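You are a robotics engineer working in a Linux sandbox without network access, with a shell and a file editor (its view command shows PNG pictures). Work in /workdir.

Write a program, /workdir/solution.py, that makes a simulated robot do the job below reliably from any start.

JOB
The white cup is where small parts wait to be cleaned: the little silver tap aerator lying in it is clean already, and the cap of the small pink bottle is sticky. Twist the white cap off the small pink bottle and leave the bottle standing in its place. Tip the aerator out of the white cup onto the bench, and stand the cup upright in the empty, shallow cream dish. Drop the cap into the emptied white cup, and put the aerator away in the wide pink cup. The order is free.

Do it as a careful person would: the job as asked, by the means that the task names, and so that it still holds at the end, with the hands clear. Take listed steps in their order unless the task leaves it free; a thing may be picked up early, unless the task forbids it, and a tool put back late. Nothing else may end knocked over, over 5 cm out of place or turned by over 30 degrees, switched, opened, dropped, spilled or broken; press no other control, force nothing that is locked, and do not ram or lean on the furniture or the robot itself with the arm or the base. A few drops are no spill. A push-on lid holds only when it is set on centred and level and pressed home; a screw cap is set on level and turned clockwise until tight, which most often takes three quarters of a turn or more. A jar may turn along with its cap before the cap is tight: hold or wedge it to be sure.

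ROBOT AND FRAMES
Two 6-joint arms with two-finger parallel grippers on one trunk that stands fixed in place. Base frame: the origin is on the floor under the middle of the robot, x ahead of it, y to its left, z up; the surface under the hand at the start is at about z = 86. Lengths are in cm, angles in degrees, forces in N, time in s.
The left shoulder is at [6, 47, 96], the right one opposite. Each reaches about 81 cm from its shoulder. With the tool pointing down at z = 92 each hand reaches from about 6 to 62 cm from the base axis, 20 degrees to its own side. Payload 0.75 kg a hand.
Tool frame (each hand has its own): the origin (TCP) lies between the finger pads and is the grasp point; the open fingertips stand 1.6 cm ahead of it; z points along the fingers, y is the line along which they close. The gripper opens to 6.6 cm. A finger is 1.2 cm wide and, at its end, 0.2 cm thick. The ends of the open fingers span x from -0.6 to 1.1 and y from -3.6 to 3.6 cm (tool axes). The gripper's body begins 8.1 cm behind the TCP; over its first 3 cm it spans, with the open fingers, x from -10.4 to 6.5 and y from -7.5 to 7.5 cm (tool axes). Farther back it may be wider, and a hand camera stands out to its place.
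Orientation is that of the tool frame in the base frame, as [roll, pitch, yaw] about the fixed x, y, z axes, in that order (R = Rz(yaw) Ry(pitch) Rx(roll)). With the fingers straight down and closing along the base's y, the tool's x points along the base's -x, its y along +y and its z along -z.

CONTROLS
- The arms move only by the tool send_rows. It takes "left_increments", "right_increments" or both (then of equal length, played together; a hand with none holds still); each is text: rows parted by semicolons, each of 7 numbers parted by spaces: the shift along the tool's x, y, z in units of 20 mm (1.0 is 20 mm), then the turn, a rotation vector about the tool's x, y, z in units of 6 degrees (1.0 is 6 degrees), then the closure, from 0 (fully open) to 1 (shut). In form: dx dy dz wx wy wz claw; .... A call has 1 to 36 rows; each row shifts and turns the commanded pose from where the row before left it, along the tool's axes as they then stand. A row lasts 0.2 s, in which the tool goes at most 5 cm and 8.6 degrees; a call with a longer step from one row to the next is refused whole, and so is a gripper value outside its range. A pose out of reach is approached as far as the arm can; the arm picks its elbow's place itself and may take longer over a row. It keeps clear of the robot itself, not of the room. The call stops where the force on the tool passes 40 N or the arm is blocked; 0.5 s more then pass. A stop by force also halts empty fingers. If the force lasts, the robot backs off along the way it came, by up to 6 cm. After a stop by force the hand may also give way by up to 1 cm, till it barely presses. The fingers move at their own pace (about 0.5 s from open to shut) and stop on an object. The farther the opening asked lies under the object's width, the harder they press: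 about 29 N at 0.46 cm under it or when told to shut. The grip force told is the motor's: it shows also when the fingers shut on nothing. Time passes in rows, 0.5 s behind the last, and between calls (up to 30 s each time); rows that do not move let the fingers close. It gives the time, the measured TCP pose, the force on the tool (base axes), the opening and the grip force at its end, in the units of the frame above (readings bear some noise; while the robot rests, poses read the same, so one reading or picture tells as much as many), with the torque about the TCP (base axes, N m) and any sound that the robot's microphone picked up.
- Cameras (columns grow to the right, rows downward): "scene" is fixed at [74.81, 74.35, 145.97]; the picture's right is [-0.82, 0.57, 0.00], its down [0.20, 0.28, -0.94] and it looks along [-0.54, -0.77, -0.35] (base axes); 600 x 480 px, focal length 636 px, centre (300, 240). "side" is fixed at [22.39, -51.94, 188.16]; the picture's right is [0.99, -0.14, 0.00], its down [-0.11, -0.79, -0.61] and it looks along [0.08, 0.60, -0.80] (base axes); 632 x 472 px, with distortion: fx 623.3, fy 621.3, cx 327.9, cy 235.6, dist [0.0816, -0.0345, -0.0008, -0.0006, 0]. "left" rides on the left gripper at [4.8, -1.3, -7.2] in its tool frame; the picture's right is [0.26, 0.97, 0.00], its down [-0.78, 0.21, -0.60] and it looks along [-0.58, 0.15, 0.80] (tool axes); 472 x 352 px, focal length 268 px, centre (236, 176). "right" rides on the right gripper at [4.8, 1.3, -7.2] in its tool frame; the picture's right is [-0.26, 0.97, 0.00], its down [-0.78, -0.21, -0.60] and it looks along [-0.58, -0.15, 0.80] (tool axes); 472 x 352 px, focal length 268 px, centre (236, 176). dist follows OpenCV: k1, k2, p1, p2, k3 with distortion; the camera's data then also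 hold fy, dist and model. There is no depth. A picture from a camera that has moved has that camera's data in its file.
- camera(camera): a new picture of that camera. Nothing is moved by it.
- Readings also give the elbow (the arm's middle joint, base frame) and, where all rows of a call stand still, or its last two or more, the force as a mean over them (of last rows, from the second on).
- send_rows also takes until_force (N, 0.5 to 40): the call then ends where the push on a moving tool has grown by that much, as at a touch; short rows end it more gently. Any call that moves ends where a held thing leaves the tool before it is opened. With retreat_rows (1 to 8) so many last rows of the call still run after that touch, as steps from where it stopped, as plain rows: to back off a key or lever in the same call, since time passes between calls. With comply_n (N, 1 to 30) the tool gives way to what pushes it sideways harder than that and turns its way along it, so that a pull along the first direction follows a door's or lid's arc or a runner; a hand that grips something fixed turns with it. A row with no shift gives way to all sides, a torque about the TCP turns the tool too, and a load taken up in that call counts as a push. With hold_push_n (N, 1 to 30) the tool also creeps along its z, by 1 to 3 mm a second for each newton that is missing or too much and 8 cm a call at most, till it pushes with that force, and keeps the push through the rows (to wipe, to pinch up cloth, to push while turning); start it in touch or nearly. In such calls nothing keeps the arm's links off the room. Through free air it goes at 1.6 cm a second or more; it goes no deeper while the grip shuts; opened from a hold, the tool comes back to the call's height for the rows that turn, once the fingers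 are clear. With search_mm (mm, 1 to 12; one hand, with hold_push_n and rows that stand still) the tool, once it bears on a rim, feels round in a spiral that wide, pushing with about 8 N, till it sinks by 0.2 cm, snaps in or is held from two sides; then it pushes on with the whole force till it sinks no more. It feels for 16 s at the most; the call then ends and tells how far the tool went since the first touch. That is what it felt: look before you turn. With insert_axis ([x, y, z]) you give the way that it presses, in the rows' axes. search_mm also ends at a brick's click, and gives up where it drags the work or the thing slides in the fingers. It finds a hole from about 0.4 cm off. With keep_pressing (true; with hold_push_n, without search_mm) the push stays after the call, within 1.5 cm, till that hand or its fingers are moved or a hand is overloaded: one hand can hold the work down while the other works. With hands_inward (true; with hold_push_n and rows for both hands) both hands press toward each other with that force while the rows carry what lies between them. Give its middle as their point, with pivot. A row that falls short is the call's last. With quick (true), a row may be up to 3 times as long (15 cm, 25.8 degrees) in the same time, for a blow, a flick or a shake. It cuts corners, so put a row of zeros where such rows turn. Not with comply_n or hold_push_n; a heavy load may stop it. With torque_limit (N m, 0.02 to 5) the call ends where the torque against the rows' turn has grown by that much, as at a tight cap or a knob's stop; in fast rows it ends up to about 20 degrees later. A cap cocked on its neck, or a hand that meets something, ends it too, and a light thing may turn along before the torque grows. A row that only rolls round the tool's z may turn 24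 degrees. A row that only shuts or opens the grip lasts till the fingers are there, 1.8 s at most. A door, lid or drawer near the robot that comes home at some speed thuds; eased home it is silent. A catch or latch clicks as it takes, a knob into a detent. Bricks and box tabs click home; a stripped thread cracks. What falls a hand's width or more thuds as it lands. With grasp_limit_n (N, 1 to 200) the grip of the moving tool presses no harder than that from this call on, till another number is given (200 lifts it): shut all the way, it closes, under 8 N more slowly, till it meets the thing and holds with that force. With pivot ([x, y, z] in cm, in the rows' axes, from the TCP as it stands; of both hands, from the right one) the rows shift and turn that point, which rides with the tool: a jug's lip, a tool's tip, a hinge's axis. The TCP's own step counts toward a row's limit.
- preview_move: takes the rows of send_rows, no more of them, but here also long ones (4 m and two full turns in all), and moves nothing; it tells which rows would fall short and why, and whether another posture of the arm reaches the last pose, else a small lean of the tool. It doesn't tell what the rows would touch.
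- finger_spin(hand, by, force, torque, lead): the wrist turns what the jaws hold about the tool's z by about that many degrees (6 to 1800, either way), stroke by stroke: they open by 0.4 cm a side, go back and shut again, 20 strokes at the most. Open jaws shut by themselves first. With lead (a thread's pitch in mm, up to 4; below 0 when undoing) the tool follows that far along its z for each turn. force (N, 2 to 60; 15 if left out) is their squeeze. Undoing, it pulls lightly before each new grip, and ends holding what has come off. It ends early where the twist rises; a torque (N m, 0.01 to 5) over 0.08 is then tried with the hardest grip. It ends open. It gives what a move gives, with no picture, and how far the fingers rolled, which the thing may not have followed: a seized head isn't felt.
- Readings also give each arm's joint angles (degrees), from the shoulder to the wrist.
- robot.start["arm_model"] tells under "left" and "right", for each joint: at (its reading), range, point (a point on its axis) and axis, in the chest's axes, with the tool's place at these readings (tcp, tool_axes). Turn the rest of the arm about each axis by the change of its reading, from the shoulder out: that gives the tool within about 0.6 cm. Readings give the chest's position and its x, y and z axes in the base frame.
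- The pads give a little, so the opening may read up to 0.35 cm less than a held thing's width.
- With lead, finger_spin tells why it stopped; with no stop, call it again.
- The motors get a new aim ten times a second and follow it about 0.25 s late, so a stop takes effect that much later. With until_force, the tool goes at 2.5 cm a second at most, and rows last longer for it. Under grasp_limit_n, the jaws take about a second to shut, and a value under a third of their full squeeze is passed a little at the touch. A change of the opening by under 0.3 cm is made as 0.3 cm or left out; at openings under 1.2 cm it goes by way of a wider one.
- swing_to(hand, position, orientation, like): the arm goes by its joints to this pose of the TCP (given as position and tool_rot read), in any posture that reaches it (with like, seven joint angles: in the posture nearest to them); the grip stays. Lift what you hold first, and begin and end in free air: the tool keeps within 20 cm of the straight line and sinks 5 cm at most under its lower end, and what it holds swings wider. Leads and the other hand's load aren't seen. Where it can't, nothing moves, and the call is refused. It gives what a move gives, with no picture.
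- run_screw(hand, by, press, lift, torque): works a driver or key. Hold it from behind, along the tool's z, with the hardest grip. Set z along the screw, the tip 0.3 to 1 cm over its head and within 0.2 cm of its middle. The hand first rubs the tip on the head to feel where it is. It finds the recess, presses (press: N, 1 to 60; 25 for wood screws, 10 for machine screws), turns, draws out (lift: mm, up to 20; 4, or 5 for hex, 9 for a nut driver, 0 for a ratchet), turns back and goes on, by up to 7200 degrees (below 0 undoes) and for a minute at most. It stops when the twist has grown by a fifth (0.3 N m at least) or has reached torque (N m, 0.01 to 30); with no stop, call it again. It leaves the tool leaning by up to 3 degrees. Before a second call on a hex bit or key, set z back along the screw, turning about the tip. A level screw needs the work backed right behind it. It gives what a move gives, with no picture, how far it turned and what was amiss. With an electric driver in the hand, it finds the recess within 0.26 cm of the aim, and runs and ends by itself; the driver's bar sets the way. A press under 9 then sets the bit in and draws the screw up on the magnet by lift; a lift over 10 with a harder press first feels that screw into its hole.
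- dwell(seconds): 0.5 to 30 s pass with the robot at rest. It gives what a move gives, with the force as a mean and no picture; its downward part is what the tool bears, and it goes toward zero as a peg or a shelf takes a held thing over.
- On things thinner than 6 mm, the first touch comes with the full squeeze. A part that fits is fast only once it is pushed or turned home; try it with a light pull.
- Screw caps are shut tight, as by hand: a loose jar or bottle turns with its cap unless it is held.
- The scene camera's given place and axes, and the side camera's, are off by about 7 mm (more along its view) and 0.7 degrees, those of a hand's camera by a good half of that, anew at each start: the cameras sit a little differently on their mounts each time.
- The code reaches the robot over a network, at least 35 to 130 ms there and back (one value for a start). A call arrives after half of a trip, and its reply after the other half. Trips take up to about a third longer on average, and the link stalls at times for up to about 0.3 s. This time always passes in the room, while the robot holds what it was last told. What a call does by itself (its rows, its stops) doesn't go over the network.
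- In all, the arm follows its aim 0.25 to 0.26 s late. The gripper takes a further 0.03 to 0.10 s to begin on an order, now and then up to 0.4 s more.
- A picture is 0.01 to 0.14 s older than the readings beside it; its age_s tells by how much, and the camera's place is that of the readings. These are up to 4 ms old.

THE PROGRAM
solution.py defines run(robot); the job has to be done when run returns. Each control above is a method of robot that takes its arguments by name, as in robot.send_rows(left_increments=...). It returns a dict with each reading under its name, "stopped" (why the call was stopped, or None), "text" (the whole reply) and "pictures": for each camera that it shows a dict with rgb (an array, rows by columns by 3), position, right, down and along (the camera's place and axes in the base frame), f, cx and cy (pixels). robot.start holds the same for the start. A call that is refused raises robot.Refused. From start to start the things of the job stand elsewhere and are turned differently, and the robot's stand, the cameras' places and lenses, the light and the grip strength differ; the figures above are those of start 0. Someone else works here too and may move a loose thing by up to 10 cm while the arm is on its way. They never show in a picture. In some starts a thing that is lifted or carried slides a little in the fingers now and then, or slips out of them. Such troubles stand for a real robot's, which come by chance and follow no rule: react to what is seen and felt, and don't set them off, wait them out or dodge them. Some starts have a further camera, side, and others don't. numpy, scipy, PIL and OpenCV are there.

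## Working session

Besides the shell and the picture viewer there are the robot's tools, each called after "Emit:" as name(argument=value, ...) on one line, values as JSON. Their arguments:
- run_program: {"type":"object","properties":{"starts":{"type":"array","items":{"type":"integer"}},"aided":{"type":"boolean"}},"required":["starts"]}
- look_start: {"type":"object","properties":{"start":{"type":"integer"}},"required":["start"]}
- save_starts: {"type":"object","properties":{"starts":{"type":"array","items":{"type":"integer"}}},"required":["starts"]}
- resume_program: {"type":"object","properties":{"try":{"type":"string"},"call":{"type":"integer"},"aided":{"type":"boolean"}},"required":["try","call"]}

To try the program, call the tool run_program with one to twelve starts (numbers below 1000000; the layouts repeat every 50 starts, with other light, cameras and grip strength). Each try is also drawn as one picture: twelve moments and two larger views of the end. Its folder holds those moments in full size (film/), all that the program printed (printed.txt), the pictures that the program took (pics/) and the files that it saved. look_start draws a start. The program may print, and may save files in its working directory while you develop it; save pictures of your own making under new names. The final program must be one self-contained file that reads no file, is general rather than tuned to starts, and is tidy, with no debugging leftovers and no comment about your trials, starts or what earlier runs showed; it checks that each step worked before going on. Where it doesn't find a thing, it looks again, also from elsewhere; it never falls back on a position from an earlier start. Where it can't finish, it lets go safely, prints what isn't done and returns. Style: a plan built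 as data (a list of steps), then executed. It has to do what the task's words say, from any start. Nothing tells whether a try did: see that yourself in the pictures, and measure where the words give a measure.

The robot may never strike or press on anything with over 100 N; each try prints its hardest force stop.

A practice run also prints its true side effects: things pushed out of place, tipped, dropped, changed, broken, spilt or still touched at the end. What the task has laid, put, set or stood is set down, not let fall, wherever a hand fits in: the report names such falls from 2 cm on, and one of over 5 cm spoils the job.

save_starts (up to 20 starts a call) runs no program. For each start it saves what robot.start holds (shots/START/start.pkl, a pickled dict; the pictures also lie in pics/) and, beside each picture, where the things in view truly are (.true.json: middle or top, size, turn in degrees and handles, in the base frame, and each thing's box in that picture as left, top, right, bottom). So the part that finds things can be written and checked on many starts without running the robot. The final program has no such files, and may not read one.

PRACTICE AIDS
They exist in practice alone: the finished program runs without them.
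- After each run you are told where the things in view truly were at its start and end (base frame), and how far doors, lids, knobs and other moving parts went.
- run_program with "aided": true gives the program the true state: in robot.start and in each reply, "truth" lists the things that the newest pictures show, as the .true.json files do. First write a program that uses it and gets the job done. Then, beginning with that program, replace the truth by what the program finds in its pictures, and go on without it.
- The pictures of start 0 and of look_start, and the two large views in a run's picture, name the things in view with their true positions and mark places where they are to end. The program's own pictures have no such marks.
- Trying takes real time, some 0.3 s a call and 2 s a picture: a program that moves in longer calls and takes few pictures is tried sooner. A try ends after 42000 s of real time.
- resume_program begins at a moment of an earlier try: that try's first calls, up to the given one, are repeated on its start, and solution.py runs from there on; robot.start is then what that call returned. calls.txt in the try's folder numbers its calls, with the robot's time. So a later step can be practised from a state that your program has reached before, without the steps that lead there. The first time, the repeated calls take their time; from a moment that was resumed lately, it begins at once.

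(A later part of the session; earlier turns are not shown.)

```bash
cd /workdir/dev; cat src/a_head.py src/b_arm.py
```

```text
"""Uncap the pink bottle, empty the white cup, and put cap, cup and aerator where they belong.

The robot first photographs the bench with both hands.  The bench's veining ties the pictures
together, which calibrates the arms and shows where things stand and where there is room.  Then
the steps of PLAN are worked through; each looks before it acts and is checked afterwards.

Units are cm, degrees, N and s; places are in the base frame.
"""
import itertools
from collections import namedtuple

import cv2
import numpy as np
from scipy import ndimage, sparse
from scipy.optimize import least_squares
from scipy.spatial import cKDTree
from scipy.spatial.transform import Rotation

BENCH = 86.0
UP = np.array([0.0, 0.0, 1.0])
OPEN = 6.6


class Trouble(Exception):
    """Something did not go as intended; the step may be tried again."""


# ----------------------------------------------------------------------------- geometry

Pose = namedtuple("Pose", "p R")


def rot(vector):
    """Rotation matrices from rotation vectors."""
    vector = np.array(vector, float)
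    flat = Rotation.from_rotvec(vector.reshape(-1, 3), degrees=True).as_matrix()
    return flat.reshape(vector.shape + (3,))


def rotvec(matrix):
    flat = Rotation.from_matrix(np.reshape(matrix, (-1, 3, 3))).as_rotvec(degrees=True)
    return flat.reshape(np.shape(matrix)[:-1])


def spin(axis, angle):
    """Rotation matrices about the x, y or z axis (0, 1, 2)."""
    c, s = np.cos(np.radians(angle)), np.sin(np.radians(angle))
    i, j = (axis + 1) % 3, (axis + 2) % 3
    R = np.zeros(np.shape(angle) + (3, 3))
    R[..., axis, axis], R[..., i, i], R[..., j, j], R[..., i, j], R[..., j, i] = 1, c, c, -s, s
    return R


def inverse(R):
    return np.swapaxes(R, -1, -2)


def norm(v):
    return np.linalg.norm(v, axis=-1)


def unit(v):
    return v / (norm(v)[..., None] + 1e-12)


def bearing(v):
    return np.degrees(np.arctan2(v[..., 1], v[..., 0]))


def wrapped(angle):
    return (angle + 180) % 360 - 180


def facing(heading, dip, roll=0):
    """Tool axes: fingers along a heading and dipping below the level, camera underneath."""
    return spin(2, heading) @ spin(1, 90 + np.asarray(dip)) @ spin(2, roll)


def raised(pose, height):
    return Pose(pose.p + UP * height, pose.R)


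def moved(pose, offset):
    """The pose shifted along its own axes."""
    return Pose(pose.p + pose.R @ np.array(offset, float), pose.R)


def carried(pose, points):
    """Points given in the pose's axes, in the base frame; poses may be stacked."""
    return pose.p[..., None, :] + points @ inverse(pose.R)


def joined(a, b):
    """The pose b, given in the axes of a, in the base frame."""
    return Pose(a.p + (a.R @ b.p[..., None])[..., 0], a.R @ b.R)


def reverse(pose):
    return Pose(-pose.p @ pose.R, pose.R.T)


def pick(poses, index):
    return Pose(poses.p[index], poses.R[index])


def line(poses, step=1.0, turn=3.0):
    """Closely spaced poses along the straight legs between the given ones."""
    places, axes = [poses[0].p[None]], [poses[0].R[None]]
    for a, b in zip(poses, poses[1:]):
        w = rotvec(a.R.T @ b.R)
        count = int(max(norm(b.p - a.p) / step, norm(w) / turn)) + 1
        t = np.linspace(0, 1, count + 1)[1:, None]
        places.append(a.p + t * (b.p - a.p))
        axes.append(a.R @ rot(t * w))
    return Pose(np.concatenate(places), np.concatenate(axes))


def lattice(*axes):
    """Every combination of the given values, one to a row."""
    return np.stack(np.meshgrid(*axes, indexing="ij"), -1).reshape(-1, len(axes)).astype(float)


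def sample(image, uv):
    """Bilinear look-up at pixel coordinates of any shape."""
    flat = uv.reshape(-1, 2).astype(np.float32) - 0.5
    padded = np.pad(flat, ((0, -len(flat) % 1024), (0, 0))).reshape(-1, 1024, 2)
    values = cv2.remap(image, padded, None, cv2.INTER_LINEAR, borderMode=cv2.BORDER_REPLICATE)
    return values.reshape((-1,) + image.shape[2:])[:len(flat)].reshape(uv.shape[:-1] + image.shape[2:])


# ----------------------------------------------------------------------------- the arms

JOINTS = [0, 1, 3, 4, 5, 6]                                   # of the seven that are read
FRICTION = np.array([0.09, 0.50, 0.33, 0.17, 0.20, 0.12])     # degrees that a joint trails by
FRICTION_PER_NM = np.array([0, 0.09, 0, 0, 0, 0])
SAG_PER_NM = np.array([0, 0.16, 0.12, 0.2, 0.2, 0])
STRAIGHT = 10.0                                               # a wrist bent less than this is hard to steer

# Balls (x, y, z, radius) in the tool frame; a finger's y counts from half the gap.
FINGER = np.concatenate([np.linspace([x0, y0, 1.5, 0.1], [x1, y1, -8.0, 0.1], 9)
                         for x0, y0, x1, y1 in [(0, 0.1, -3.4, 1.0), (0.8, 0.1, 2.6, 1.0),
                                                (0, 0.15, -2.0, 4.1), (0.8, 0.15, 2.6, 4.1)]])
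HAND = np.concatenate([lattice([-2, 0, 2], np.linspace(-4.5, 4.5, 7), [-9.3], [1.2]),     # rail
                       lattice([3.5, 5.3], [-1.5, 0, 1.5], [-8.4, -10], [1.2]),           # camera
                       lattice([-5, -7.2], [-1.2, 1.2], [-11.6], [1.2]),                  # spare camera
                       lattice([-9.4], [-1.2, 1.2], [-10.4], [1.0]),
                       lattice([-10], [-1.2, 1.2], [-11.6], [1.0]),
                       lattice([0], [0], [-12.5, -15, -17.5, -20], [3.4])])               # wrist


class Link:
    """The robot, keeping its latest readings."""

    def __init__(self, robot):
        self.robot, self.start, self.reading = robot, robot.start, robot.start

    def __getattr__(self, control):
        def call(**arguments):
            try:
                reply = getattr(self.robot, control)(**arguments)
            except self.robot.Refused as refusal:
                raise Trouble(f"{control} was refused: {refusal}") from None
            if "left_position" in reply:
                self.reading = reply
            return reply
        return call


class Arm:
    """Kinematics and motion of one arm.  Poses are true ones: calibration is applied inside."""

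    def __init__(self, robot, name):
        self.robot, self.name = robot, name
        model = robot.start["arm_model"][name]
        chest = np.array(robot.start["chest position"], float)
        point, at = np.array(model["point"])[JOINTS] + chest, np.array(model["at"])[JOINTS]
        upper, fore = point[2] - point[1], point[4] - point[2]
        self.shoulder = point[1]
        self.lengths = norm(np.array([upper, fore, np.array(model["tcp"]) + chest - point[4]]))
        self.sense = np.sign(model["axis"][0][2])
        self.rise = bearing(np.array([upper, fore])[:, ::2]) + [at[1], at[1] + at[2]]
        self.limits = np.array(model["range"])[JOINTS].T
        self.error = np.zeros(9)          # six joint offsets and the shift of the arm's foot
        self.mount = None                 # the camera's pose in the tool frame
        self.home = self.q
        self.gap = OPEN                   # the opening that is asked for
        self.held = None                  # what the fingers hold
        self.grip = None                  # its pose in the tool frame
        self.restart()

    # --- kinematics

    def chain(self, q):
        """Nominal elbow, wrist and tool pose at joint angles q (may be stacked)."""
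        waist = spin(2, self.sense * q[..., 0])
        upper = waist @ spin(1, q[..., 1] - self.rise[0])
        fore = waist @ spin(1, q[..., 1] + q[..., 2] - self.rise[1])
        R = (fore @ spin(0, self.sense * q[..., 3]) @ spin(1, q[..., 4] + 90)
             @ spin(2, self.sense * q[..., 5]))
        elbow = self.shoulder + self.lengths[0] * upper[..., 0]
        wrist = elbow + self.lengths[1] * fore[..., 0]
        return elbow, wrist, Pose(wrist + self.lengths[2] * R[..., 2], R)

    def forward(self, q, error=None):
        """The true tool pose at the joint readings q."""
        error = self.error if error is None else error
        pose = self.chain(q + error[:6])[2]
        return Pose(pose.p + error[6:], pose.R)

    def solve(self, pose, flipped):
        """Joint readings that give the true poses, with the wrist bent up (flipped) or down."""
        upper, fore, hand = self.lengths
        d = pose.p - self.error[6:] - hand * pose.R[..., 2] - self.shoulder
        far = np.clip(norm(d), 1, upper + fore)
        flat = np.hypot(d[..., 0], d[..., 1])
        e1 = np.arctan2(d[..., 2], flat) + np.arccos(
            np.clip((upper ** 2 + far ** 2 - fore ** 2) / (2 * upper * far), -1, 1))
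        e2 = np.degrees(np.arctan2(d[..., 2] - upper * np.sin(e1), flat - upper * np.cos(e1)))
        M = inverse(spin(2, bearing(d)) @ spin(1, -e2)) @ pose.R @ spin(1, -90)
        s = -1 if flipped else 1
        q1 = self.rise[0] - np.degrees(e1)
        q = [self.sense * bearing(d), q1, self.rise[1] - e2 - q1,
             self.sense * np.degrees(np.arctan2(s * M[..., 1, 0], -s * M[..., 2, 0])),
             s * np.degrees(np.arccos(np.clip(M[..., 0, 0], -1, 1))),
             self.sense * np.degrees(np.arctan2(s * M[..., 0, 1], s * M[..., 0, 2]))]
        return np.stack(q, -1) - self.error[:6]

    def is_flipped(self, q):
        return q[4] + self.error[4] < 0

    def ease(self, q):
        """Degrees by which a posture keeps off limits, a stretched or folded arm and a straight wrist."""
        bend = q[..., 2] + self.rise[0] - self.rise[1]
        inside = np.minimum(q - self.limits[0], self.limits[1] - q).min(-1)
        return np.min([inside - 3, bend - 16, 148 - bend, np.abs(q[..., 4]) - STRAIGHT], 0)

    def follow(self, poses, flipped):
        """The joint path through closely spaced poses, or None if the arm can't take it."""
        path = self.solve(poses, flipped)
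        smooth = len(path) < 2 or np.abs(np.diff(path, axis=0)).max() < 14
        return path if smooth and self.ease(path).min() > 0 else None

    def body(self, q, gap):
        """The arm and its load as balls: their true centres in each posture, and their radii."""
        elbow, wrist, tool = self.chain(q + self.error[:6])
        finger = FINGER + [0, gap / 2, 0, 0]
        load = carried(self.grip, self.held.surface()) if self.held else np.zeros((0, 3))
        balls = np.concatenate([np.pad(load, ((0, 0), (0, 1))), finger, finger * [1, -1, 1, 1], HAND])
        t = np.linspace(0.1, 1, 10)[:, None]
        links = [a[..., None, :] * (1 - t) + b[..., None, :] * t
                 for a, b in ((wrist, elbow), (elbow, self.shoulder))]
        centres = np.concatenate([carried(tool, balls[:, :3])] + links, -2) + self.error[6:]
        return centres, np.concatenate([balls[:, 3], np.full(20, 3.4)])

    def weight(self, q):
        """Rough torque of gravity about each joint."""
        elbow, wrist, tool = self.chain(q)
        across = spin(2, self.sense * q[..., 0])[..., 1]
        along = unit(wrist - elbow)
        bend_axis = (tool.R @ spin(2, -self.sense * q[..., 5]))[..., 1]
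        weights = [(0.5 * (self.shoulder + elbow), 0.078), (0.6 * elbow + 0.4 * wrist, 0.098),
                   (wrist + 8 * tool.R[..., 2], 0.078)]

        def about(point, axis, first):
            return sum((np.cross(c - point, -w * UP) * axis).sum(-1) for c, w in weights[first:])

        none = np.zeros(q.shape[:-1])
        return np.stack([none, about(self.shoulder, across, 0), about(elbow, across, 1),
                         about(wrist, self.sense * along, 2), about(wrist, bend_axis, 2), none], -1)

    # --- readings

    @property
    def reading(self):
        return self.robot.reading

    @property
    def q(self):
        return np.array(self.reading[self.name + "_joint angles"], float)[JOINTS]

    @property
    def read_pose(self):
        angles = self.reading[self.name + "_tool_rot"]
        return Pose(np.array(self.reading[self.name + "_position"], float),
                    Rotation.from_euler("xyz", angles, degrees=True).as_matrix())

    @property
    def rounding(self):
        """What the position reading knows beyond the coarser joint readings."""
        return self.read_pose.p - self.chain(self.q)[2].p

    @property
    def pose(self):
        pose = self.forward(self.q)
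        return Pose(pose.p + self.rounding, pose.R)

    @property
    def width(self):
        return self.reading[self.name + "_finger_gap"]

    # --- motion

    def restart(self):
        """Take up the command from the readings, as after a stop."""
        self.command = self.read_pose
        self.aim = self.q
        self.way = np.zeros(6)
        self.trim = np.zeros(6)

    def rest(self, seconds=0.5):
        self.robot.dwell(seconds=seconds)

    def row(self, start, end):
        numbers = [*(start.R.T @ (end.p - start.p) / 2), *(rotvec(start.R.T @ end.R) / 6),
                   1 - self.gap / OPEN]
        return " ".join("%.4f" % n for n in numbers)

    def commands(self, path):
        """Poses to command for a joint path, leading each joint by its friction and sag."""
        ways = []
        for step in np.diff(np.vstack([self.aim, path]), axis=0):
            self.way = np.clip(self.way + step / 0.12, -1, 1)
            ways.append(self.way)
        self.aim = path[-1]
        load = self.weight(path)
        lead = np.array(ways) * (FRICTION + FRICTION_PER_NM * np.abs(load)) - SAG_PER_NM * load
        return self.chain(path + lead + self.trim)[2]

    def play(self, path, speed=12.0, **options):
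        """Run through a joint path at the given tool speed; tell why it stopped early, if it did."""
        path = np.vstack([self.aim, path])
        tool = self.chain(path)[2]
        turn = norm(rotvec(inverse(tool.R[:-1]) @ tool.R[1:]))
        effort = np.max([norm(np.diff(tool.p, axis=0)) / (0.2 * speed), turn / min(6, speed),
                         np.abs(np.diff(path, axis=0)).max(1) / 7], 0)
        clock = np.concatenate([[0], np.cumsum(effort + 1e-6)])
        ticks = np.linspace(0, clock[-1], int(clock[-1]) + 2)[1:]
        poses = self.commands(np.stack([np.interp(ticks, clock, q) for q in path.T], -1))
        poses = line([self.command] + [Pose(*pose) for pose in zip(*poses)], 4.5, 8.2)
        poses = [Pose(*pose) for pose in zip(*poses)]
        rows = [self.row(a, b) for a, b in zip(poses, poses[1:])]
        for part in np.array_split(rows, (len(rows) + 35) // 36):
            self.robot.send_rows(**{self.name + "_increments": "; ".join(part)}, **options)
            if self.reading["stopped"]:
                self.restart()
                return self.reading["stopped"]
        self.command = poses[-1]
        return None

    def swing(self, q):
        """Go to a nearby posture by the joints alone, which also passes a straight wrist."""
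        pose = pick(self.commands(q[None]), 0)
        self.robot.swing_to(
            hand=self.name, position=pose.p.tolist(), like=np.insert(q, 2, 0).tolist(),
            orientation=Rotation.from_matrix(pose.R).as_euler("xyz", degrees=True).tolist())
        self.command = pose
        if self.reading["stopped"]:
            self.restart()
        return self.reading["stopped"]

    def run(self, path, speed=12.0):
        """Run through a joint path to its end."""
        straight = np.flatnonzero(np.abs(path[:, 4]) < STRAIGHT)
        if len(straight):
            before, after = path[:straight[0]], path[straight[-1] + 1:]
            stopped = ((len(before) and self.play(before, speed)) or self.swing(after[0])
                       or self.play(after, speed))
        else:
            stopped = self.play(path, speed)
        if stopped:
            raise Trouble(f"the {self.name} arm was stopped: {stopped}")
        if norm(self.forward(self.aim).p - self.pose.p) > 2.5:
            self.restart()
            raise Trouble(f"the {self.name} arm did not get where it was sent")

    def settle(self, within=0.12):
        """Work off what is left between the tool and its aim."""
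        goal = self.aim
        for _ in range(5):
            if norm(self.forward(goal).p - self.pose.p) < within:
                break
            miss = np.clip(goal - self.q, -1, 1)
            self.trim = np.clip(self.trim + 0.8 * miss, -1.5, 1.5)
            self.aim = goal - miss * (np.abs(miss) > 0.15)
            self.run(goal[None])

    def set_gap(self, gap, **options):
        """Open or shut the fingers where the hand is; returns the opening that they came to."""
        self.gap = gap
        row = self.row(self.command, self.command)
        self.robot.send_rows(**{self.name + "_increments": row}, **options)
        if self.reading["stopped"]:
            self.restart()
        return self.width
```

```bash
cd /workdir/dev; cat src/c_view.py src/d_calib.py src/e_things.py
```

```text
# ----------------------------------------------------------------------------- pictures

AREA = ((16.0, 76.0), (-64.0, 56.0))       # the stretch of bench that the robot concerns itself with

# Corners of a finger's outline as its hand's camera sees it: tool x, y beyond half the gap, z.
FINGER_OUTLINE = np.array([[1.36, 1.17, -0.83], [0.90, 0.05, 1.60],
                           [-0.09, 0.01, 1.49], [-1.38, 0.36, -2.11]])


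def camera_pose(picture):
    axes = np.stack([picture["right"], picture["down"], picture["along"]], 1)
    return Pose(np.array(picture["position"], float), rot(rotvec(axes)))


class View:
    """A picture with the pose of the camera that took it."""

    def __init__(self, picture, pose, arm=None):
        self.rgb, self.pose, self.arm = picture["rgb"], pose, arm
        self.focal = float(picture["f"])
        self.centre = np.array([picture["cx"], picture["cy"]], float)
        self.size = np.array(self.rgb.shape[1::-1])
        if picture.get("dist") is not None:
            given = np.array([[self.focal, 0, self.centre[0]],
                              [0, picture.get("fy", self.focal), self.centre[1]], [0, 0, 1]])
            square = given.copy()
            square[1, 1] = self.focal
            self.rgb = cv2.undistort(self.rgb, given, np.array(picture["dist"]), None, square)
        if arm:
            self.q, self.rounding, self.width = arm.q, arm.rounding, arm.width

    def project(self, points):
        """Pixel coordinates of points, and whether they fall inside the picture."""
        c = (points - self.pose.p) @ self.pose.R
        uv = self.centre + self.focal * c[..., :2] / np.maximum(c[..., 2:], 0.3)
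        return uv, (c[..., 2] > 0.3) & (uv > 2).all(-1) & (uv < self.size - 2).all(-1)

    def rays(self, uv):
        """Directions, in the camera's axes, through pixel coordinates."""
        return np.concatenate([(uv - self.centre) / self.focal, np.ones(uv.shape[:-1] + (1,))], -1)


def fit_mount(arm, pictures):
    """The hand camera's true pose in the tool frame, from the outline of the open fingers."""
    tool, camera = arm.read_pose, camera_pose(pictures[-1])
    given = Pose(tool.R.T @ (camera.p - tool.p), tool.R.T @ camera.R)
    view = View(pictures[-1], given)
    light = np.sqrt(np.max([p["rgb"].mean(-1) for p in pictures], 0)).astype(np.float32)
    spots = np.concatenate([np.linspace(0, 0.95, 14), np.linspace(1.2, 1.8, 5), np.linspace(2.05, 2.99, 18)])

    def outline(x):
        view.pose = Pose(given.p + x[:3], rot(x[3:]) @ given.R)
        pixels, normals = [], []
        for side in (1, -1):
            corners = (FINGER_OUTLINE + [0, arm.width / 2, 0]) * [1, side, 1]
            uv, ahead = (view.project(np.stack([np.interp(s, range(4), c) for c in corners.T], -1))[0]
                         for s in (spots, spots + 0.005))
            pixels.append(uv)
            normals.append(side * unit(ahead - uv)[:, ::-1] * [-1, 1])
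        return np.concatenate(pixels), np.concatenate(normals)

    def contrast(x):
        uv, normal = outline(x)
        return np.clip(sample(light, uv + 3 * normal) - sample(light, uv - 3 * normal), -2, 4).sum()

    across = np.arange(-1.1, 1.11, 0.12)
    x = max(lattice(across, across, np.arange(-1, 1.1, 0.33), [0], [0], [0]), key=contrast)
    for reach in (8, 5, 3):
        uv, normal = outline(x)
        steps = np.arange(-reach, reach + 0.01, 0.25)
        profile = sample(light, uv[:, None] + normal[:, None] * steps[:, None])
        slope = ndimage.gaussian_filter1d(profile, 3, axis=1, order=1)
        edge, clear = uv + normal * steps[slope.argmax(1), None], slope.max(1) > 0.2

        def misfit(x):
            return np.concatenate([((outline(x)[0] - edge) * normal).sum(1) * clear, x[:3], 1.5 * x[3:]])

        x = least_squares(misfit, x, loss="soft_l1", f_scale=0.5).x
    return Pose(given.p + x[:3], rot(x[3:]) @ given.R)


# ----------------------------------------------------------------------------- calibration

ARM_SPREAD = np.array([1.2, 0.6, 1.0, 3.0, 1.5, 3.0, 0.6, 0.4, 0.3])    # of Arm.error
PLAY = np.array([0.05, 0.05, 0.05, 0.15, 0.15, 0.15])    # of a hand camera about its arm's model
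FIXED_SPREAD = np.array([1.0, 1.0, 1.0, 0.7, 0.7, 0.7])  # of a fixed camera about its given pose

Marks = namedtuple("Marks", "places rays looks")


def bench_marks(view):
    """Distinct spots of the bench's veining in a view: where they lie and what they look like."""
    xs, ys = (np.arange(low, high, 0.1, dtype=np.float32) for low, high in AREA)
    points = np.stack(np.broadcast_arrays(xs[:, None], ys, np.float32(BENCH)), -1)
    uv, seen = view.project(points)
    seen &= unit(view.pose.p - points)[..., 2] > 0.25
    top = cv2.GaussianBlur(sample(view.rgb, uv).astype(np.float32), (0, 0), 1) + 4
    seen &= top.mean(-1) > 50
    if seen.sum() < 2000:
        return None
    tint = np.log(top[..., ::2] / top[..., 1:2])
    plain = (seen & (norm(tint - np.median(tint[seen], 0)) < 0.25)).astype(np.float32)
    light = np.log(top[..., 1] + top[..., 2])
    mean = cv2.GaussianBlur(light * plain, (0, 0), 5) / (cv2.GaussianBlur(plain, (0, 0), 5) + 1e-6)
    veins = np.clip(128 + 900 * (light - mean) * plain, 0, 255).astype(np.uint8)
    corners = cv2.goodFeaturesToTrack(veins, 600, 0.01, 5, blockSize=7,
                                      mask=cv2.erode(plain.astype(np.uint8), np.ones((9, 9))))
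    if corners is None or len(corners) < 15:
        return None
    keys, looks = cv2.SIFT_create().compute(veins, [cv2.KeyPoint(float(u), float(v), 6, 0)
                                                    for u, v in corners[:, 0]])
    column, row = np.array([key.pt for key in keys]).round().astype(int).T
    return Marks(points[row, column, :2], view.rays(uv[row, column]), looks)


def shared_marks(a, b, slack):
    """Index pairs of the marks that two views share."""
    unlike = (a.looks ** 2).sum(1)[:, None] + (b.looks ** 2).sum(1) - 2 * a.looks @ b.looks.T
    unlike[norm(a.places[:, None] - b.places) > slack] = np.inf
    i, j = np.arange(len(unlike)), unlike.argmin(1)
    mutual = (unlike.argmin(0)[j] == i) & (unlike[i, j] < 300 ** 2)
    i, j = i[mutual], j[mutual]
    if len(i) < 14:
        return None
    agree = cv2.findHomography(a.places[i], b.places[j], cv2.RANSAC, 0.2)[1]
    if agree is None or agree.sum() < 14:
        return None
    keep = np.flatnonzero(agree)
    keep = keep[::1 + len(keep) // 40]
    return i[keep], j[keep]


def difference(a, b):
    return np.concatenate([a.p - b.p, rotvec(a.R @ inverse(b.R))], -1)


def nudged(pose, change):
    return Pose(pose.p + change[..., :3], rot(change[..., 3:]) @ pose.R)


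def on_bench(pose, rays):
    """Where rays meet the bench, and how far along them that is."""
    d = (pose.R @ rays[..., None])[..., 0]
    depth = (BENCH - pose.p[..., 2]) / d[..., 2]
    return pose.p[..., :2] + d[..., :2] * depth[..., None], depth


class Calibration:
    """Finds the cameras' true poses and the arms' errors from the marks that pictures share."""

    def __init__(self, arms):
        self.arms = arms
        self.views, self.links = [], []

    @staticmethod
    def expected(view, error=None):
        """Where a view's camera should be, going by the robot's own account."""
        if not view.arm:
            return view.given
        tool, mount = view.arm.forward(view.q, error), view.arm.mount
        return Pose(tool.p + view.rounding + tool.R @ mount.p, tool.R @ mount.R)

    def add(self, view, partners, slack):
        """Tie a view to earlier ones; tells whether any shared enough marks with it."""
        view.marks = bench_marks(view)
        links = []
        for other in partners if view.marks else []:
            pairs = other.marks and shared_marks(view.marks, other.marks, slack)
            if pairs:
                ends = np.tile([len(self.views), self.views.index(other)], (len(pairs[0]), 1))
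                links.append((ends, np.stack([view.marks.rays[pairs[0]], other.marks.rays[pairs[1]]], 1)))
        self.views.append(view)
        self.links += links
        return bool(links)

    def solve(self, tolerances):
        """Gauss-Newton rounds, each ignoring links that are off by much more than so many pixels."""
        ends, rays = (np.concatenate(part) for part in zip(*self.links))
        count = 6 * len(self.views)
        focal = np.array([view.focal for view in self.views])[ends]
        for tolerance in tolerances:
            poses = Pose(*map(np.array, zip(*(view.pose for view in self.views))))

            def hits(change):
                pose = nudged(poses, change)
                return on_bench(Pose(pose.p[ends], pose.R[ends]), rays)

            spots, depth = hits(np.zeros(6))
            scale = 1 / norm(depth / focal)
            miss = (spots[:, 0] - spots[:, 1]) * scale[:, None]
            weight = 0.7 / np.sqrt(1 + (norm(miss) / tolerance) ** 2)
            slopes = []
            for change in 1e-4 * np.eye(6):
                there, deep = hits(change)
                shrink = (miss[:, None] * (depth * (deep - depth) * (scale[:, None] / focal) ** 2)[..., None])
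                slopes.append(((there - spots) * scale[:, None, None] * [[1], [-1]] - shrink) / 1e-4)
            slopes = np.stack(slopes, -1) * weight[:, None, None, None]
            rows, columns = np.broadcast_arrays(np.arange(2 * len(ends)).reshape(-1, 1, 2, 1),
                                                6 * ends[:, :, None, None] + np.arange(6))
            J = sparse.csr_matrix((slopes.ravel(), (rows.ravel(), columns.ravel())),
                                  (2 * len(ends), count + 9 * len(self.arms)))
            A, b = self.priors()
            step = -np.linalg.solve((J.T @ J).toarray() + A.T @ A,
                                    J.T @ (miss * weight[:, None]).ravel() + A.T @ b)
            for view, change in zip(self.views, step[:count].reshape(-1, 6)):
                view.pose = nudged(view.pose, change)
            for arm, change in zip(self.arms, step[count:].reshape(-1, 9)):
                arm.error = arm.error + change
        good = norm(miss) < 1.5
        self.spots = spots[good, 0]
        self.support = np.bincount(ends[good].ravel(), minlength=len(self.views))

    def priors(self):
        """Linearised ties of each view to its expected pose, and of the arms' errors to zero."""
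        count = 6 * len(self.views)
        A = np.eye(count + 9 * len(self.arms))
        b, spread = [], []
        for k, view in enumerate(self.views):
            expected = self.expected(view)
            b.append(difference(view.pose, expected))
            spread.append(PLAY if view.arm else FIXED_SPREAD)
            if view.arm:
                first = count + 9 * self.arms.index(view.arm)
                for i, change in enumerate(1e-3 * np.eye(9)):
                    A[6 * k:6 * k + 6, first + i] = difference(
                        expected, self.expected(view, view.arm.error + change)) / 1e-3
        spread = np.concatenate(spread + [ARM_SPREAD] * len(self.arms))
        return A / spread[:, None], np.concatenate(b + [arm.error for arm in self.arms]) / spread


# ----------------------------------------------------------------------------- the things

class Kind:
    """A round thing: its outer radius at some heights, its colour and what its top looks like."""

    def __init__(self, name, colour, profile, wall=0.0):
        self.name, self.colour, self.wall = name, colour, wall
        self.radii, self.heights = np.array(profile, float).T
        self.radius, self.height = self.radii.max(), self.heights[-1]

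    def surface(self):
        """Points all over the outside, in the thing's own frame, which lies in its foot."""
        z = np.linspace(0, self.height, 2 + int(self.height / 2))
        return np.concatenate([circle(r, h, 12) for r, h in zip(np.interp(z, self.heights, self.radii), z)])

    def distance(self, points):
        """How far points, in the thing's own frame, are from it."""
        z = points[..., 2]
        out = norm(points[..., :2]) - np.interp(z, self.heights, self.radii)
        if self.wall:
            out = np.minimum(np.maximum(out, -out - self.wall), np.maximum(out, z - 0.4))
        beyond = np.maximum(z - self.height, -z)
        return np.hypot(np.maximum(out, 0), np.maximum(beyond, 0)) + np.minimum(np.maximum(out, beyond), 0)


def circle(radius, height, count=48):
    return spin(2, np.arange(count) * 360 / count)[..., 0] * radius + UP * height


def oblong(half_x, half_y, height):
    """A rectangle with rounded corners."""
    around = circle(1, 0, 64)
    power = 9
    return around * [half_x, half_y, 0] / (np.abs(around) ** power).sum(1)[:, None] ** (1 / power) + UP * height


class Dish(Kind):
    HALF = np.array([7.0, 5.0])

    def surface(self):
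        return np.concatenate([oblong(*self.HALF, z)[::2] for z in (0, self.height)])

    def distance(self, points):
        out = np.abs(points[..., :2]) - self.HALF
        z = points[..., 2]
        top = np.where(out.max(-1) < -0.7, 0.4, self.height)
        rim = np.hypot(np.maximum(-out.max(-1) - 0.7, 0), np.maximum(z - self.height, 0))
        block = np.hypot(norm(np.maximum(out, 0)), np.maximum(z - top, 0))
        return np.where(out.max(-1) < -0.7, np.minimum(rim, z - top), block)


WHITE_CUP = Kind("white cup", "white", [(2.6, 0), (3.0, 7.0)], wall=0.25)
PINK_CUP = Kind("pink cup", "pink", [(3.35, 0), (4.0, 6.0)], wall=0.25)
BOTTLE = Kind("bottle", "pink", [(1.45, 0), (1.45, 6.2), (1.1, 6.9), (1.1, 8.4)])
CAP = Kind("cap", "white", [(1.1, 0), (1.1, 1.5)])
AERATOR = Kind("aerator", "dark", [(1.2, 0), (1.2, 1.4)])
DISH = Dish("dish", "cream", [(8.2, 0), (8.2, 1.6)])


def ramp(value, low, high):
    return np.clip((value - low) / (high - low), 0, 1)


def bench_colour(views):
    """The log colour of the bench as one camera renders it."""
    spots = lattice(np.arange(28, 52, 1.5), np.arange(-45, 45, 1.5), [BENCH])
    colours = np.concatenate([sample(view.rgb, uv)[seen] for view in views
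                              for uv, seen in [view.project(spots)]])
    colours = colours[colours.mean(1) > 60]
    return np.log(np.median(colours, 0) + 8) if len(colours) > 30 else None


def develop(view, bench, stances):
    """Work out from a view's colours, set against the bench's, what each pixel may show."""
    def shade(blur):
        red, green, blue = np.moveaxis(np.log(cv2.GaussianBlur(view.rgb.astype(np.float32), (0, 0), blur) + 8)
                                       - bench.astype(np.float32), -1, 0)
        return green, red - green, blue - green

    light, red, blue = shade(0.7)
    ridge = cv2.morphologyEx(light + red / 3, cv2.MORPH_TOPHAT, np.ones((7, 7)))
    light, red, blue = shade(1.3)
    lit = ramp(light, -1.5, -1.1)
    warm = np.clip(0.8 * red - 0.6 * blue, 0, 0.1)            # shadows and veins lean this way
    cues = {"ridge": ramp(ridge, 0.02, 0.25),
            "pink": ramp(red, 0.1, 0.2) * ramp(blue, 0, 0.06) * ramp(red - blue, -0.08, 0) * lit,
            "white": ramp(blue - red, 0.03, 0.09) * ramp(np.hypot(red + 0.06, blue - 0.06), 0.12, 0.07) * lit,
            "cream": ramp(-red, 0.015, 0.035) * ramp(np.hypot(red + 0.04, blue), 0.05, 0.025) * lit,
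            "dark": ramp(light, -0.3, -0.9),
            "foreign": np.maximum(ramp(np.hypot(red - 0.8 * warm, blue + 0.6 * warm), 0.03, 0.05), 1 - lit)}
    cues["foreign"] = cv2.dilate(cues["foreign"], np.ones((5, 5)))
    view.cues = {name: (255 * cue).astype(np.uint8) for name, cue in cues.items()}
    view.free = uncovered(view, stances)
    return view


def uncovered(view, stances):
    """The pixels of a view that the robot itself doesn't hide.  A stance is (arm, posture, gap)."""
    free = cv2.erode(255 * view.rgb.any(-1).astype(np.uint8), np.ones((7, 7)))
    for arm, q, gap in stances:
        if arm is view.arm:
            for side in (1, -1):
                corners = (FINGER_OUTLINE + [0, gap / 2, 0]) * [1, side, 1]
                c, a, b, d = view.project(carried(joined(view.pose, reverse(arm.mount)), corners))[0]
                shape = np.array([a + 700 * unit(c - a), a, b, b + 700 * unit(d - b)]).astype(np.int32)
                cv2.fillPoly(free, [shape], 0)
                cv2.polylines(free, [shape], True, 0, 7)
        else:
            centres, radii = arm.body(q, gap)
            depth = (centres - view.pose.p) @ view.pose.R[:, 2]
            for uv, radius, far in zip(view.project(centres)[0], radii, depth):
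                if far > 4:
                    cv2.circle(free, tuple(map(int, uv)), int((radius + 0.7) * view.focal / far), 0, -1)
    return free


def look_up(view, cue, points):
    """A cue's strength at points, and whether the view has a free sight of them."""
    uv, seen = view.project(points)
    seen &= sample(view.free, uv) > 250
    return sample(view.cues[cue], uv) / 255 * seen, seen


def rings(height, *signs):
    return [(cue, circle(radius, height), weight) for cue, radius, weight in signs]


# What shows of a thing: a cue that is there ("no": isn't), the points where, and a weight.
SIGNS = {
    WHITE_CUP: rings(7.0, ("ridge", 2.88, 0.9), ("no ridge", 2.3, 0.3), ("no ridge", 3.5, 0.3), ("white", 2.5, 0.4)),
    PINK_CUP: rings(6.0, ("ridge", 3.88, 0.5), ("no ridge", 3.3, 0.25), ("no ridge", 4.5, 0.25),
                    ("pink", 3.5, 0.5), ("pink", 2.0, 0.3), ("no pink", 4.8, 0.3)),
    BOTTLE: (rings(6.2, ("pink", 1.1, 0.9), ("no pink", 2.3, 0.8)) + rings(4.5, ("pink", 1.0, 0.4), ("no pink", 2.6, 0.4))
             + rings(8.4, ("white", 0.6, 0.3), ("no pink", 0.9, 0.3))),
    DISH: [("ridge", oblong(6.86, 4.86, 1.6), 0.7), ("no ridge", oblong(7.6, 5.6, 1.6), 0.4),
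           ("cream", oblong(5.8, 3.8, 1.6), 0.5), ("cream", oblong(3.0, 1.5, 1.6), 0.2),
           ("no cream", oblong(8.5, 6.5, 1.6), 0.3)],
    AERATOR: rings(0.9, ("dark", 0.8, 1.0), ("no dark", 2.2, 0.6)),
}


def search(views, signs, area, turns=(0,), floor=BENCH, step=0.2):
    """The pose within an area at which the views show the signs best, and how well.

    The score is 0 for bare bench, 1 if every sign shows, and is lowered by what is hidden."""
    signs = [(cue, points[np.abs(points[:, 2] - z) < 0.05], weight / len(points), z)
             for cue, points, weight in signs for z in np.unique(points[:, 2].round(1))]
    border = int(max(norm(points[:, :2]).max() for _, points, _, _ in signs) / step) + 2
    xs, ys = (np.arange(low - border * step, high + border * step, step) for low, high in area)
    layers = {}
    for cue, z in {(cue.removeprefix("no "), z) for cue, _, _, z in signs}:
        plane = np.stack(np.broadcast_arrays(xs[:, None], ys, floor + z), -1)
        total, count = np.zeros((2,) + plane.shape[:2], np.float32)
        for view in views:
            strength, seen = look_up(view, cue, plane)
            steep = ramp(unit(view.pose.p - plane)[..., 2], 0.2, 0.45)
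            total += strength * steep
            count += seen * steep
        layers[cue, z] = total / np.maximum(count, 1)
        layers["no " + cue, z] = (count - total) / np.maximum(count, 1) - 1
    full = sum(weight * len(points) for cue, points, weight, _ in signs if not cue.startswith("no "))
    best = None, -np.inf
    for turn in turns:
        score = 0
        for cue, points, weight, z in signs:
            kernel = np.zeros((2 * border + 1,) * 2, np.float32)
            cells = np.round(points @ spin(2, turn).T / step).astype(int) + border
            np.add.at(kernel, (cells[:, 0], cells[:, 1]), weight / full)
            score = score + cv2.filter2D(layers[cue, z], -1, kernel)[border:-border, border:-border]
        i, j = np.unravel_index(score.argmax(), score.shape)
        if score[i, j] > best[1]:
            best = Pose(np.array([xs[i + border], ys[j + border], floor]), spin(2, turn)), score[i, j]
    return best


def around(point, reach):
    return [(c - reach, c + reach) for c in point[:2]]
```

```bash
cd /workdir/dev; cat src/f_bench.py src/g_eyes.py src/h_job.py
```

```text
# ----------------------------------------------------------------------------- room on the bench

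CELL = 0.6
Move = namedtuple("Move", "score poses path room")


def clutter_heights(views, edge, things):
    """How high the other things on the bench stand: space is filled where no view sees bench."""
    def filled(points):
        total, count = np.sum([look_up(view, "foreign", points) for view in views], 0)
        return total > 0.8 * count

    xs, ys = (np.arange(low, high, CELL) for low, high in AREA)
    plane = lattice(xs, ys, [BENCH]).reshape(len(xs), len(ys), 3)
    foot = filled(plane + 0.5 * UP) & (plane[..., 0] > edge + 1)
    for kind, pose in things.items():
        foot &= np.min([kind.distance((plane + z * UP - pose.p) @ pose.R) for z in (0.3, kind.height)], 0) > 1.5
    foot = ndimage.binary_opening(foot, np.ones((2, 2)))
    columns = ndimage.binary_dilation(foot)
    heights = np.arange(1, 45) * CELL
    solid = np.zeros(foot.shape + heights.shape, bool)
    solid[columns] = filled(plane[columns][:, None] + heights[:, None] * UP)
    solid[foot, :2] = True
    for k in range(2, len(heights)):
        solid[..., k] &= ndimage.binary_dilation(solid[..., k - 2:k].any(-1), np.ones((3, 3)))
    return (solid * heights).max(-1)


class Bench:
    """Where things are, and which moves of the arms keep clear of them and of each other."""

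    def __init__(self, arms, heights, edge, things):
        self.arms, self.edge, self.things = arms, edge, things
        empty = np.arange(70) * CELL > heights[..., None] - 0.01
        self.field = (ndimage.distance_transform_edt(empty) - 0.5).astype(np.float32) * CELL

    def to_clutter(self, points):
        cells = (points - [AREA[0][0], AREA[1][0], BENCH]) / CELL
        return ndimage.map_coordinates(self.field, np.moveaxis(cells, -1, 0), order=1, mode="nearest")

    def to_thing(self, kind, points):
        pose = self.things[kind]
        return kind.distance((points - pose.p) @ pose.R)

    def free_around(self, spots, skip=()):
        """How far the bench is bare around spots on it."""
        low = spots * [1, 1, 0] + (BENCH + 0.6) * UP
        return np.min([self.to_clutter(low), low[..., 0] - self.edge]
                      + [np.maximum(self.to_thing(kind, low), 0) for kind in self.things if kind not in skip], 0)

    def room(self, arm, path, gap=None, near=(), partner=None):
        """An arm's clearance in each posture.  Fingers and load may come to the bench and to what is near."""
        centres, radii = arm.body(path, arm.width if gap is None else gap)
        tips = np.arange(len(radii)) < len(radii) - len(HAND) - 20
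        room = np.minimum(self.to_clutter(centres), centres[..., 2] - BENCH + 0.3 + 1.2 * tips)
        for kind in self.things:
            room = np.minimum(room, self.to_thing(kind, centres) + 9 * tips * (kind in near))
        return (np.minimum(room, self.to_partner(arm, centres, partner)) - radii).min(-1)

    def to_partner(self, arm, points, path=None):
        """How far points are from the other arm, as it stands or anywhere along a path of its."""
        other = self.other(arm)
        centres, radii = other.body(other.q if path is None else path, other.width)
        return np.min([cKDTree(centres[..., radii == radius, :].reshape(-1, 3))
                       .query(points, distance_upper_bound=12)[0] - radius for radius in np.unique(radii)], 0)

    def other(self, arm):
        return self.arms[arm is self.arms[0]]

    def rank(self, arm, options, least=0.6, plenty=2.5, **how):
        """The moves that an arm can make, best first.  An option is (poses, flipped, cost)."""
        moves = []
        for poses, flipped, cost in options:
            path = arm.follow(poses, flipped)
            if path is not None:
                room = self.room(arm, path, **how)
                if room.min() >= least:
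                    score = (min(room.min(), plenty) + 0.3 * np.minimum(room, plenty).mean()
                             + 0.04 * min(arm.ease(path).min(), 20) - cost)
                    moves.append(Move(score, poses, path, room.min()))
        return sorted(moves, key=lambda move: -move.score)

    def route(self, arm, goal, start=None, **how):
        """A joint path to a posture that keeps clear all the way, or None.  A held cup stays upright."""
        start = arm.aim if start is None else start
        level = arm.held is WHITE_CUP

        def leg(a, b):
            if level:
                return arm.follow(line([arm.forward(a), arm.forward(b)], 1.5, 4), arm.is_flipped(a))
            return np.linspace(a, b, 2 + int(np.abs(b - a).max() / 2.5))

        def above(q, height, pull):
            pose = arm.forward(q)
            rise = max(BENCH + height - pose.p[2], 0)
            back = unit((arm.shoulder - pose.p) * [1, 1, 0])
            up = arm.solve(Pose(pose.p + rise * (UP + pull * back), pose.R), arm.is_flipped(q))
            return up if arm.ease(up) > 0 else None

        ends = self.room(arm, np.array([start, goal]), **how)
        best, shortfall = None, 0.5
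        for via, height, pull in itertools.product(([], [arm.home]), (0, 7, 10, 14, 19, 24, 30), (0, 0.6, -0.5)):
            stops = [start, above(start, height, pull), *via, above(goal, height, pull), goal]
            if (level and via) or (pull and not height) or any(stop is None for stop in stops):
                continue
            legs = [leg(a, b) for a, b in zip(stops, stops[1:])]
            if any(part is None for part in legs):
                continue
            path = np.concatenate(legs)
            if np.abs(path[-1] - goal).max() > 1:
                continue
            along = np.concatenate([[0], np.cumsum(norm(np.diff(arm.forward(path).p, axis=0)))])
            wanted = np.minimum(np.minimum(ends[0] + 0.2 * along, ends[1] + 0.2 * (along[-1] - along)) - 0.2,
                                1.6 if level else 2.5)
            lack = (wanted - self.room(arm, path, **how)).max()
            if lack <= 0:
                return path
            if lack < shortfall:
                best, shortfall = path, lack
        return best

# ----------------------------------------------------------------------------- looking

# Where each hand goes to photograph the bench: x, y to its own side, z, heading inward, dip, roll.
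SURVEY = [(22, 27, 114, 5, 88, 0), (30, 9, 115, 65, 88, 0), (24, 36, 113, 85, 65, 0), (44, 36, 117, 85, 80, 0),
          (52, 20, 116, 30, 35, -150), (36, 20, 124, 40, 60, -165), (52, 35, 118, 10, 68, 110),
          (47, 12, 121, 40, 55, 165)]


def survey_postures(arm):
    side = np.sign(arm.shoulder[1])
    return [arm.solve(Pose(np.array([x, side * y, z]), facing(-side * heading, dip, -side * roll)), False)
            for x, y, z, heading, dip, roll in SURVEY]


class Eyes:
    """The cameras.  Setting them up surveys the bench and calibrates the arms."""

    def __init__(self, robot, arms):
        self.robot, self.arms = robot, arms
        self.fixed = {}                  # the poses of the fixed cameras that could be tied in
        self.colours = {}                # how each camera renders the bench
        self.lenses = {}                 # an earlier view of each camera
        shots = []
        for arm in arms:
            for k, q in enumerate(survey_postures(arm)):
                if k == 0:
                    arm.swing(q)
                else:
                    arm.run(np.linspace(arm.aim, q, 20), 20)
                arm.rest()
                picture = self.picture(arm.name)
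                shots.append((arm.name, picture, View(picture, None, arm), self.stances()))
            arm.mount = fit_mount(arm, [picture for name, picture, _, _ in shots if name == arm.name])
            arm.run(np.linspace(arm.aim, arm.home, 20), 20)
        arms[-1].rest()
        for name in sorted({"scene", "side"} & set(robot.start["pictures"])):
            picture = self.picture(name)
            shots.append((name, picture, View(picture, camera_pose(picture)), self.stances()))
        calibration = Calibration(arms)
        for _, _, view, _ in shots:
            view.given = view.pose
            view.pose = calibration.expected(view)
            calibration.add(view, list(calibration.views), 6)
        calibration.solve([20, 10, 5, 3, 2, 1, 1, 1])
        self.edge = np.percentile(calibration.spots[:, 0], 1)
        self.survey = []
        for (name, _, view, stances), support in zip(shots, calibration.support):
            if name not in self.colours:
                self.colours[name] = bench_colour([shot[2] for shot in shots if shot[0] == name])
            if view.arm or (support > 60 and self.colours[name] is not None):
                self.survey.append(develop(view, self.colours[name], stances))
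                self.lenses[name] = view
                if not view.arm:
                    self.fixed[name] = view.pose

    def picture(self, name):
        return self.robot.camera(camera=name)["pictures"][name]

    def stances(self):
        return [(arm, arm.q, arm.width) for arm in self.arms]

    def shoot(self, name):
        arm = next((arm for arm in self.arms if arm.name == name), None)
        view = View(self.picture(name), self.fixed.get(name), arm)
        if arm:
            view.pose = Calibration.expected(view)
        return develop(view, self.colours[name], self.stances())

# ----------------------------------------------------------------------------- the work

PAD = np.array([0.3, 0.0, 0.3])        # where the fingers take a thing from the side, in the tool frame
TIP = np.array([0.4, 0.0, 1.6])        # the middle between the fingertips
FLOOR = 0.4                            # the thickness of the cups' and the dish's floors
HEADINGS = range(-180, 180, 10)
LEANS = [(50, 0), (62, 0), (75, 0), (88, 0), (100, 0), (25, 160), (25, -160), (45, 160), (45, -160)]


def holding(point, R, part):
    """The tool pose with the given axes that has a part of the tool at a point."""
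    return Pose(point - R @ part, R)


class Job:
    def __init__(self, robot):
        self.robot = Link(robot)
        self.arms = [Arm(self.robot, name) for name in ("left", "right")]

    def survey(self):
        self.eyes = Eyes(self.robot, self.arms)
        things = {}
        for kind in (WHITE_CUP, PINK_CUP, BOTTLE, DISH):
            things[kind], score = search(self.eyes.survey, SIGNS[kind], AREA, range(0, 180, 4) if kind is DISH else [0])
            print(kind.name, things[kind].p, score)
        self.bench = Bench(self.arms, clutter_heights(self.eyes.survey, self.eyes.edge, things), self.eyes.edge, things)

    def go(self, arm, q, **how):
        path = self.bench.route(arm, q, **how)
        if path is None:
            raise Trouble(f"the {arm.name} hand has no clear way")
        arm.run(path, 12 if arm.held else 18)

    def first(self, arm, moves, what, **how):
        """The best of some moves that the arm has a clear way to, and that way."""
        for move in moves[:15]:
            way = self.bench.route(arm, move.path[0], **how)
            if way is not None:
                return move, way
        raise Trouble(f"the {arm.name} hand has no room to {what}")

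    def watch(self, arm, point, radius=3.0, partner=None, distances=(26, 34, 42, 50, 58), besides=()):
        """Put a hand where its camera sees what is around a point, clear of the other arm's coming path."""
        sight = unit(arm.mount.R @ np.array([0, -0.4, 1]))
        targets = point + circle(radius, 0.5, 8)

        def options():
            for heading, (dip, roll), far in itertools.product(HEADINGS, LEANS, distances):
                pose = holding(point, facing(heading, dip, roll), arm.mount.p + far * sight)
                back = -pose.R @ sight
                if arm.ease(arm.solve(pose, False)) > 0 and all(back @ unit(eye - point) < 0.85 for eye in besides):
                    rays = np.linspace(targets, point + far * back, 30)[1:]
                    open_ = np.minimum(self.bench.to_clutter(rays),
                                       self.bench.to_partner(arm, rays, partner and partner[-1]))
                    seen = (open_.min(0) > 0.5).mean()
                    if seen > 0.3:
                        yield pick(pose, None), False, far / 20 + 2 * (1 - back[2]) - 4 * seen

        moves = self.bench.rank(arm, options(), least=3, plenty=5, partner=partner and np.array(partner))
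        move, way = self.first(arm, moves, "look")
        print(' watch', arm.name, move.path[0], move.poses.p[0], move.room)
        arm.run(way, 18)

    def shots(self, point):
        """New pictures from the cameras that have a point in view."""
        self.arms[0].rest()
        views = []
        for name, lens in self.eyes.lenses.items():
            pose = joined(lens.arm.pose, lens.arm.mount) if lens.arm else lens.pose
            there = joined(lens.pose, joined(reverse(pose), Pose(point, pose.R))).p
            if lens.project(there)[1] and unit(pose.p - point)[2] > 0.25:
                views.append(self.eyes.shoot(name))
        return views

    def find(self, kind):
        last = self.bench.things[kind]
        views = self.shots(last.p + kind.height * UP)
        pose, score = search(views, SIGNS[kind], around(last.p, 12), range(0, 180, 4) if kind is DISH else [0], last.p[2])
        if kind is not DISH:
            pose, score = search(views, SIGNS[kind], around(pose.p, 0.4), [0], last.p[2], 0.04)
        print('find', kind.name, len(views), pose.p, pose.p - last.p, score)
        self.bench.things[kind] = pose
        return pose

    def approach(self, arm, kind, options, what, watched=True, **how):
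        """Take a hand to the start of its best move at a thing, seeing that the thing is still there."""
        for _ in range(4):
            planned = self.bench.things[kind]
            move, way = self.first(arm, self.bench.rank(arm, options(planned), **how), what)
            print(what, move.path[-1], 'heading', bearing(move.poses.R[-1][:, 2]), 'room', move.room)
            if watched:
                self.watch(self.bench.other(arm), planned.p + kind.height * UP, 0.8 * kind.radius, [*way[::2], *move.path[::-1]])
            arm.run(way, 12 if arm.held else 18)
            print(' arrived', arm.pose.p - arm.forward(arm.aim).p)
            arm.settle()
            print(' settled', arm.pose.p - arm.forward(arm.aim).p, arm.trim)
            shift = self.find(kind).p - planned.p
            if norm(shift) < 0.7:
                return arm.solve(Pose(move.poses.p + shift, move.poses.R), arm.is_flipped(arm.aim))
        raise Trouble(f"the {kind.name} keeps moving")

    def lift(self, arm, height, speed=6):
        pose = arm.forward(arm.aim)
        arm.run(arm.solve(line([pose, raised(pose, height)]), arm.is_flipped(arm.aim)), speed)

    def take_cup(self, arm):
        def options(cup):
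            for heading, (dip, height, cost) in itertools.product(HEADINGS, [(22, 4.3, 0), (28, 4.2, 0.7), (35, 4.0, 2)]):
                grip = holding(cup.p + height * UP, facing(heading, dip), PAD)
                yield line([Pose(grip.p + spin(2, heading) @ [-5.5, 0, 1.2], grip.R), grip]), True, cost

        path = self.approach(arm, WHITE_CUP, options, "take the white cup", near=[WHITE_CUP])
        arm.run(path, 4)
        print(' at cup', arm.pose.p - arm.forward(arm.aim).p)
        arm.settle()
        print(' settled', arm.pose.p - arm.forward(arm.aim).p)
        self.eyes.shoot(arm.name)
        print('gap', arm.set_gap(0, grasp_limit_n=14), arm.reading['right_grasp_force'])
        arm.held, arm.grip = WHITE_CUP, joined(reverse(arm.pose), self.bench.things.pop(WHITE_CUP))
        self.lift(arm, 2)

    def tipping(self, arm, dip, sense):
        """Poses that roll a held cup over with its lip low, heading along x and ending above the origin."""
        level = np.degrees(np.arcsin(-arm.grip.R[2, 2]))
        rolls = np.linspace(0, 165, 34)
        R = facing(0, np.interp(rolls, [0, 60], [level, dip]), sense * rolls)
        balls = np.concatenate([HAND, np.pad(carried(arm.grip, WHITE_CUP.surface()), ((0, 0), (0, 1)))])
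        height = 0.9 - ((balls[:, :3] @ inverse(R))[..., 2] - balls[:, 3]).min(-1)
        height = np.maximum(height, np.interp(rolls, [0, 70, 110], [height[0] + 1.5, height[0] + 1.5, 0]))
        rim = carried(arm.grip, circle(WHITE_CUP.radius, WHITE_CUP.height)) @ R[-4].T
        return Pose(height[:, None] * UP - rim[rim[:, 2].argmin()] * [1, 1, 0], R)

    def tip(self, arm, dip):
        spots = lattice(np.arange(20, 56, 3), np.arange(-44, 30, 3), [BENCH])
        free = self.bench.free_around(spots)
        from_here = norm(spots - arm.pose.p)
        worth = np.minimum(free, 9) / 2 - from_here / 25
        order = [k for k in np.argsort(-worth) if free[k] > 3.5][:30]
        tips = [self.tipping(arm, dip, sense) for sense in (1, -1)]

        def options():
            for k, heading, poses in itertools.product(order, HEADINGS[::2], tips):
                poses = joined(Pose(spots[k], spin(2, heading)), poses)
                out = unit((poses.R[-4] @ arm.grip.R)[:, 2] * [1, 1, 0])
                run_out = self.bench.free_around(spots[k] + np.arange(3, 16, 3)[:, None] * out)
                yield poses, True, -worth[k] - np.minimum(run_out, 6).mean() / 2

        move, way = self.first(arm, self.bench.rank(arm, options()), "tip the cup")
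        print('tip', move.poses.p[-1], bearing(move.poses.R[-1][:, 2]), move.path[[0, -1]], move.room)
        lip = move.poses.p[-1] * [1, 1, 0] + BENCH * UP
        other = self.bench.other(arm)
        self.watch(other, lip, 5, [*way[::2], *move.path[::2], move.path[-1]])
        arm.run(way, 10)
        arm.run(move.path[:21], 6)
        for k in (24, 27, 30, 34):
            arm.run(move.path[k - (4 if k == 34 else 3):k], 3)
            print(' tilt', np.degrees(np.arccos((arm.pose.R @ arm.grip.R)[2, 2])), arm.pose.p - arm.forward(arm.aim).p, arm.width, arm.reading.get('sound'))
            self.eyes.shoot(other.name)
        self.lift(arm, 3, 3)
        self.eyes.shoot(other.name)
        back = arm.solve(raised(pick(move.poses, slice(None, None, -1)), 3), True)
        arm.run(back, 8)
        self.eyes.shoot(other.name)
        return lip

    def stand_in_dish(self, arm):
        def options(dish):
            for heading in HEADINGS:
                cup = Pose(dish.p + FLOOR * UP, spin(2, heading - bearing(arm.grip.R[2])))
                place = joined(cup, reverse(arm.grip))
                yield line([raised(place, 3.5), place]), True, 0

        path = self.approach(arm, DISH, options, "stand the cup in the dish", near=[DISH])
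        arm.run(path, 2.5)
        print(' at dish', arm.pose.p - arm.forward(arm.aim).p)
        self.bench.things[WHITE_CUP] = Pose(joined(arm.pose, arm.grip).p * [1, 1, 0] + (BENCH + FLOOR) * UP, np.eye(3))
        arm.set_gap(OPEN)
        arm.held = None
        pose = arm.forward(arm.aim)
        back = Pose(pose.p + spin(2, bearing(pose.R[:, 2])) @ [-4.5, 0, 2], pose.R)
        arm.run(arm.solve(line([pose, back]), True), 4)
        self.find(WHITE_CUP)
```

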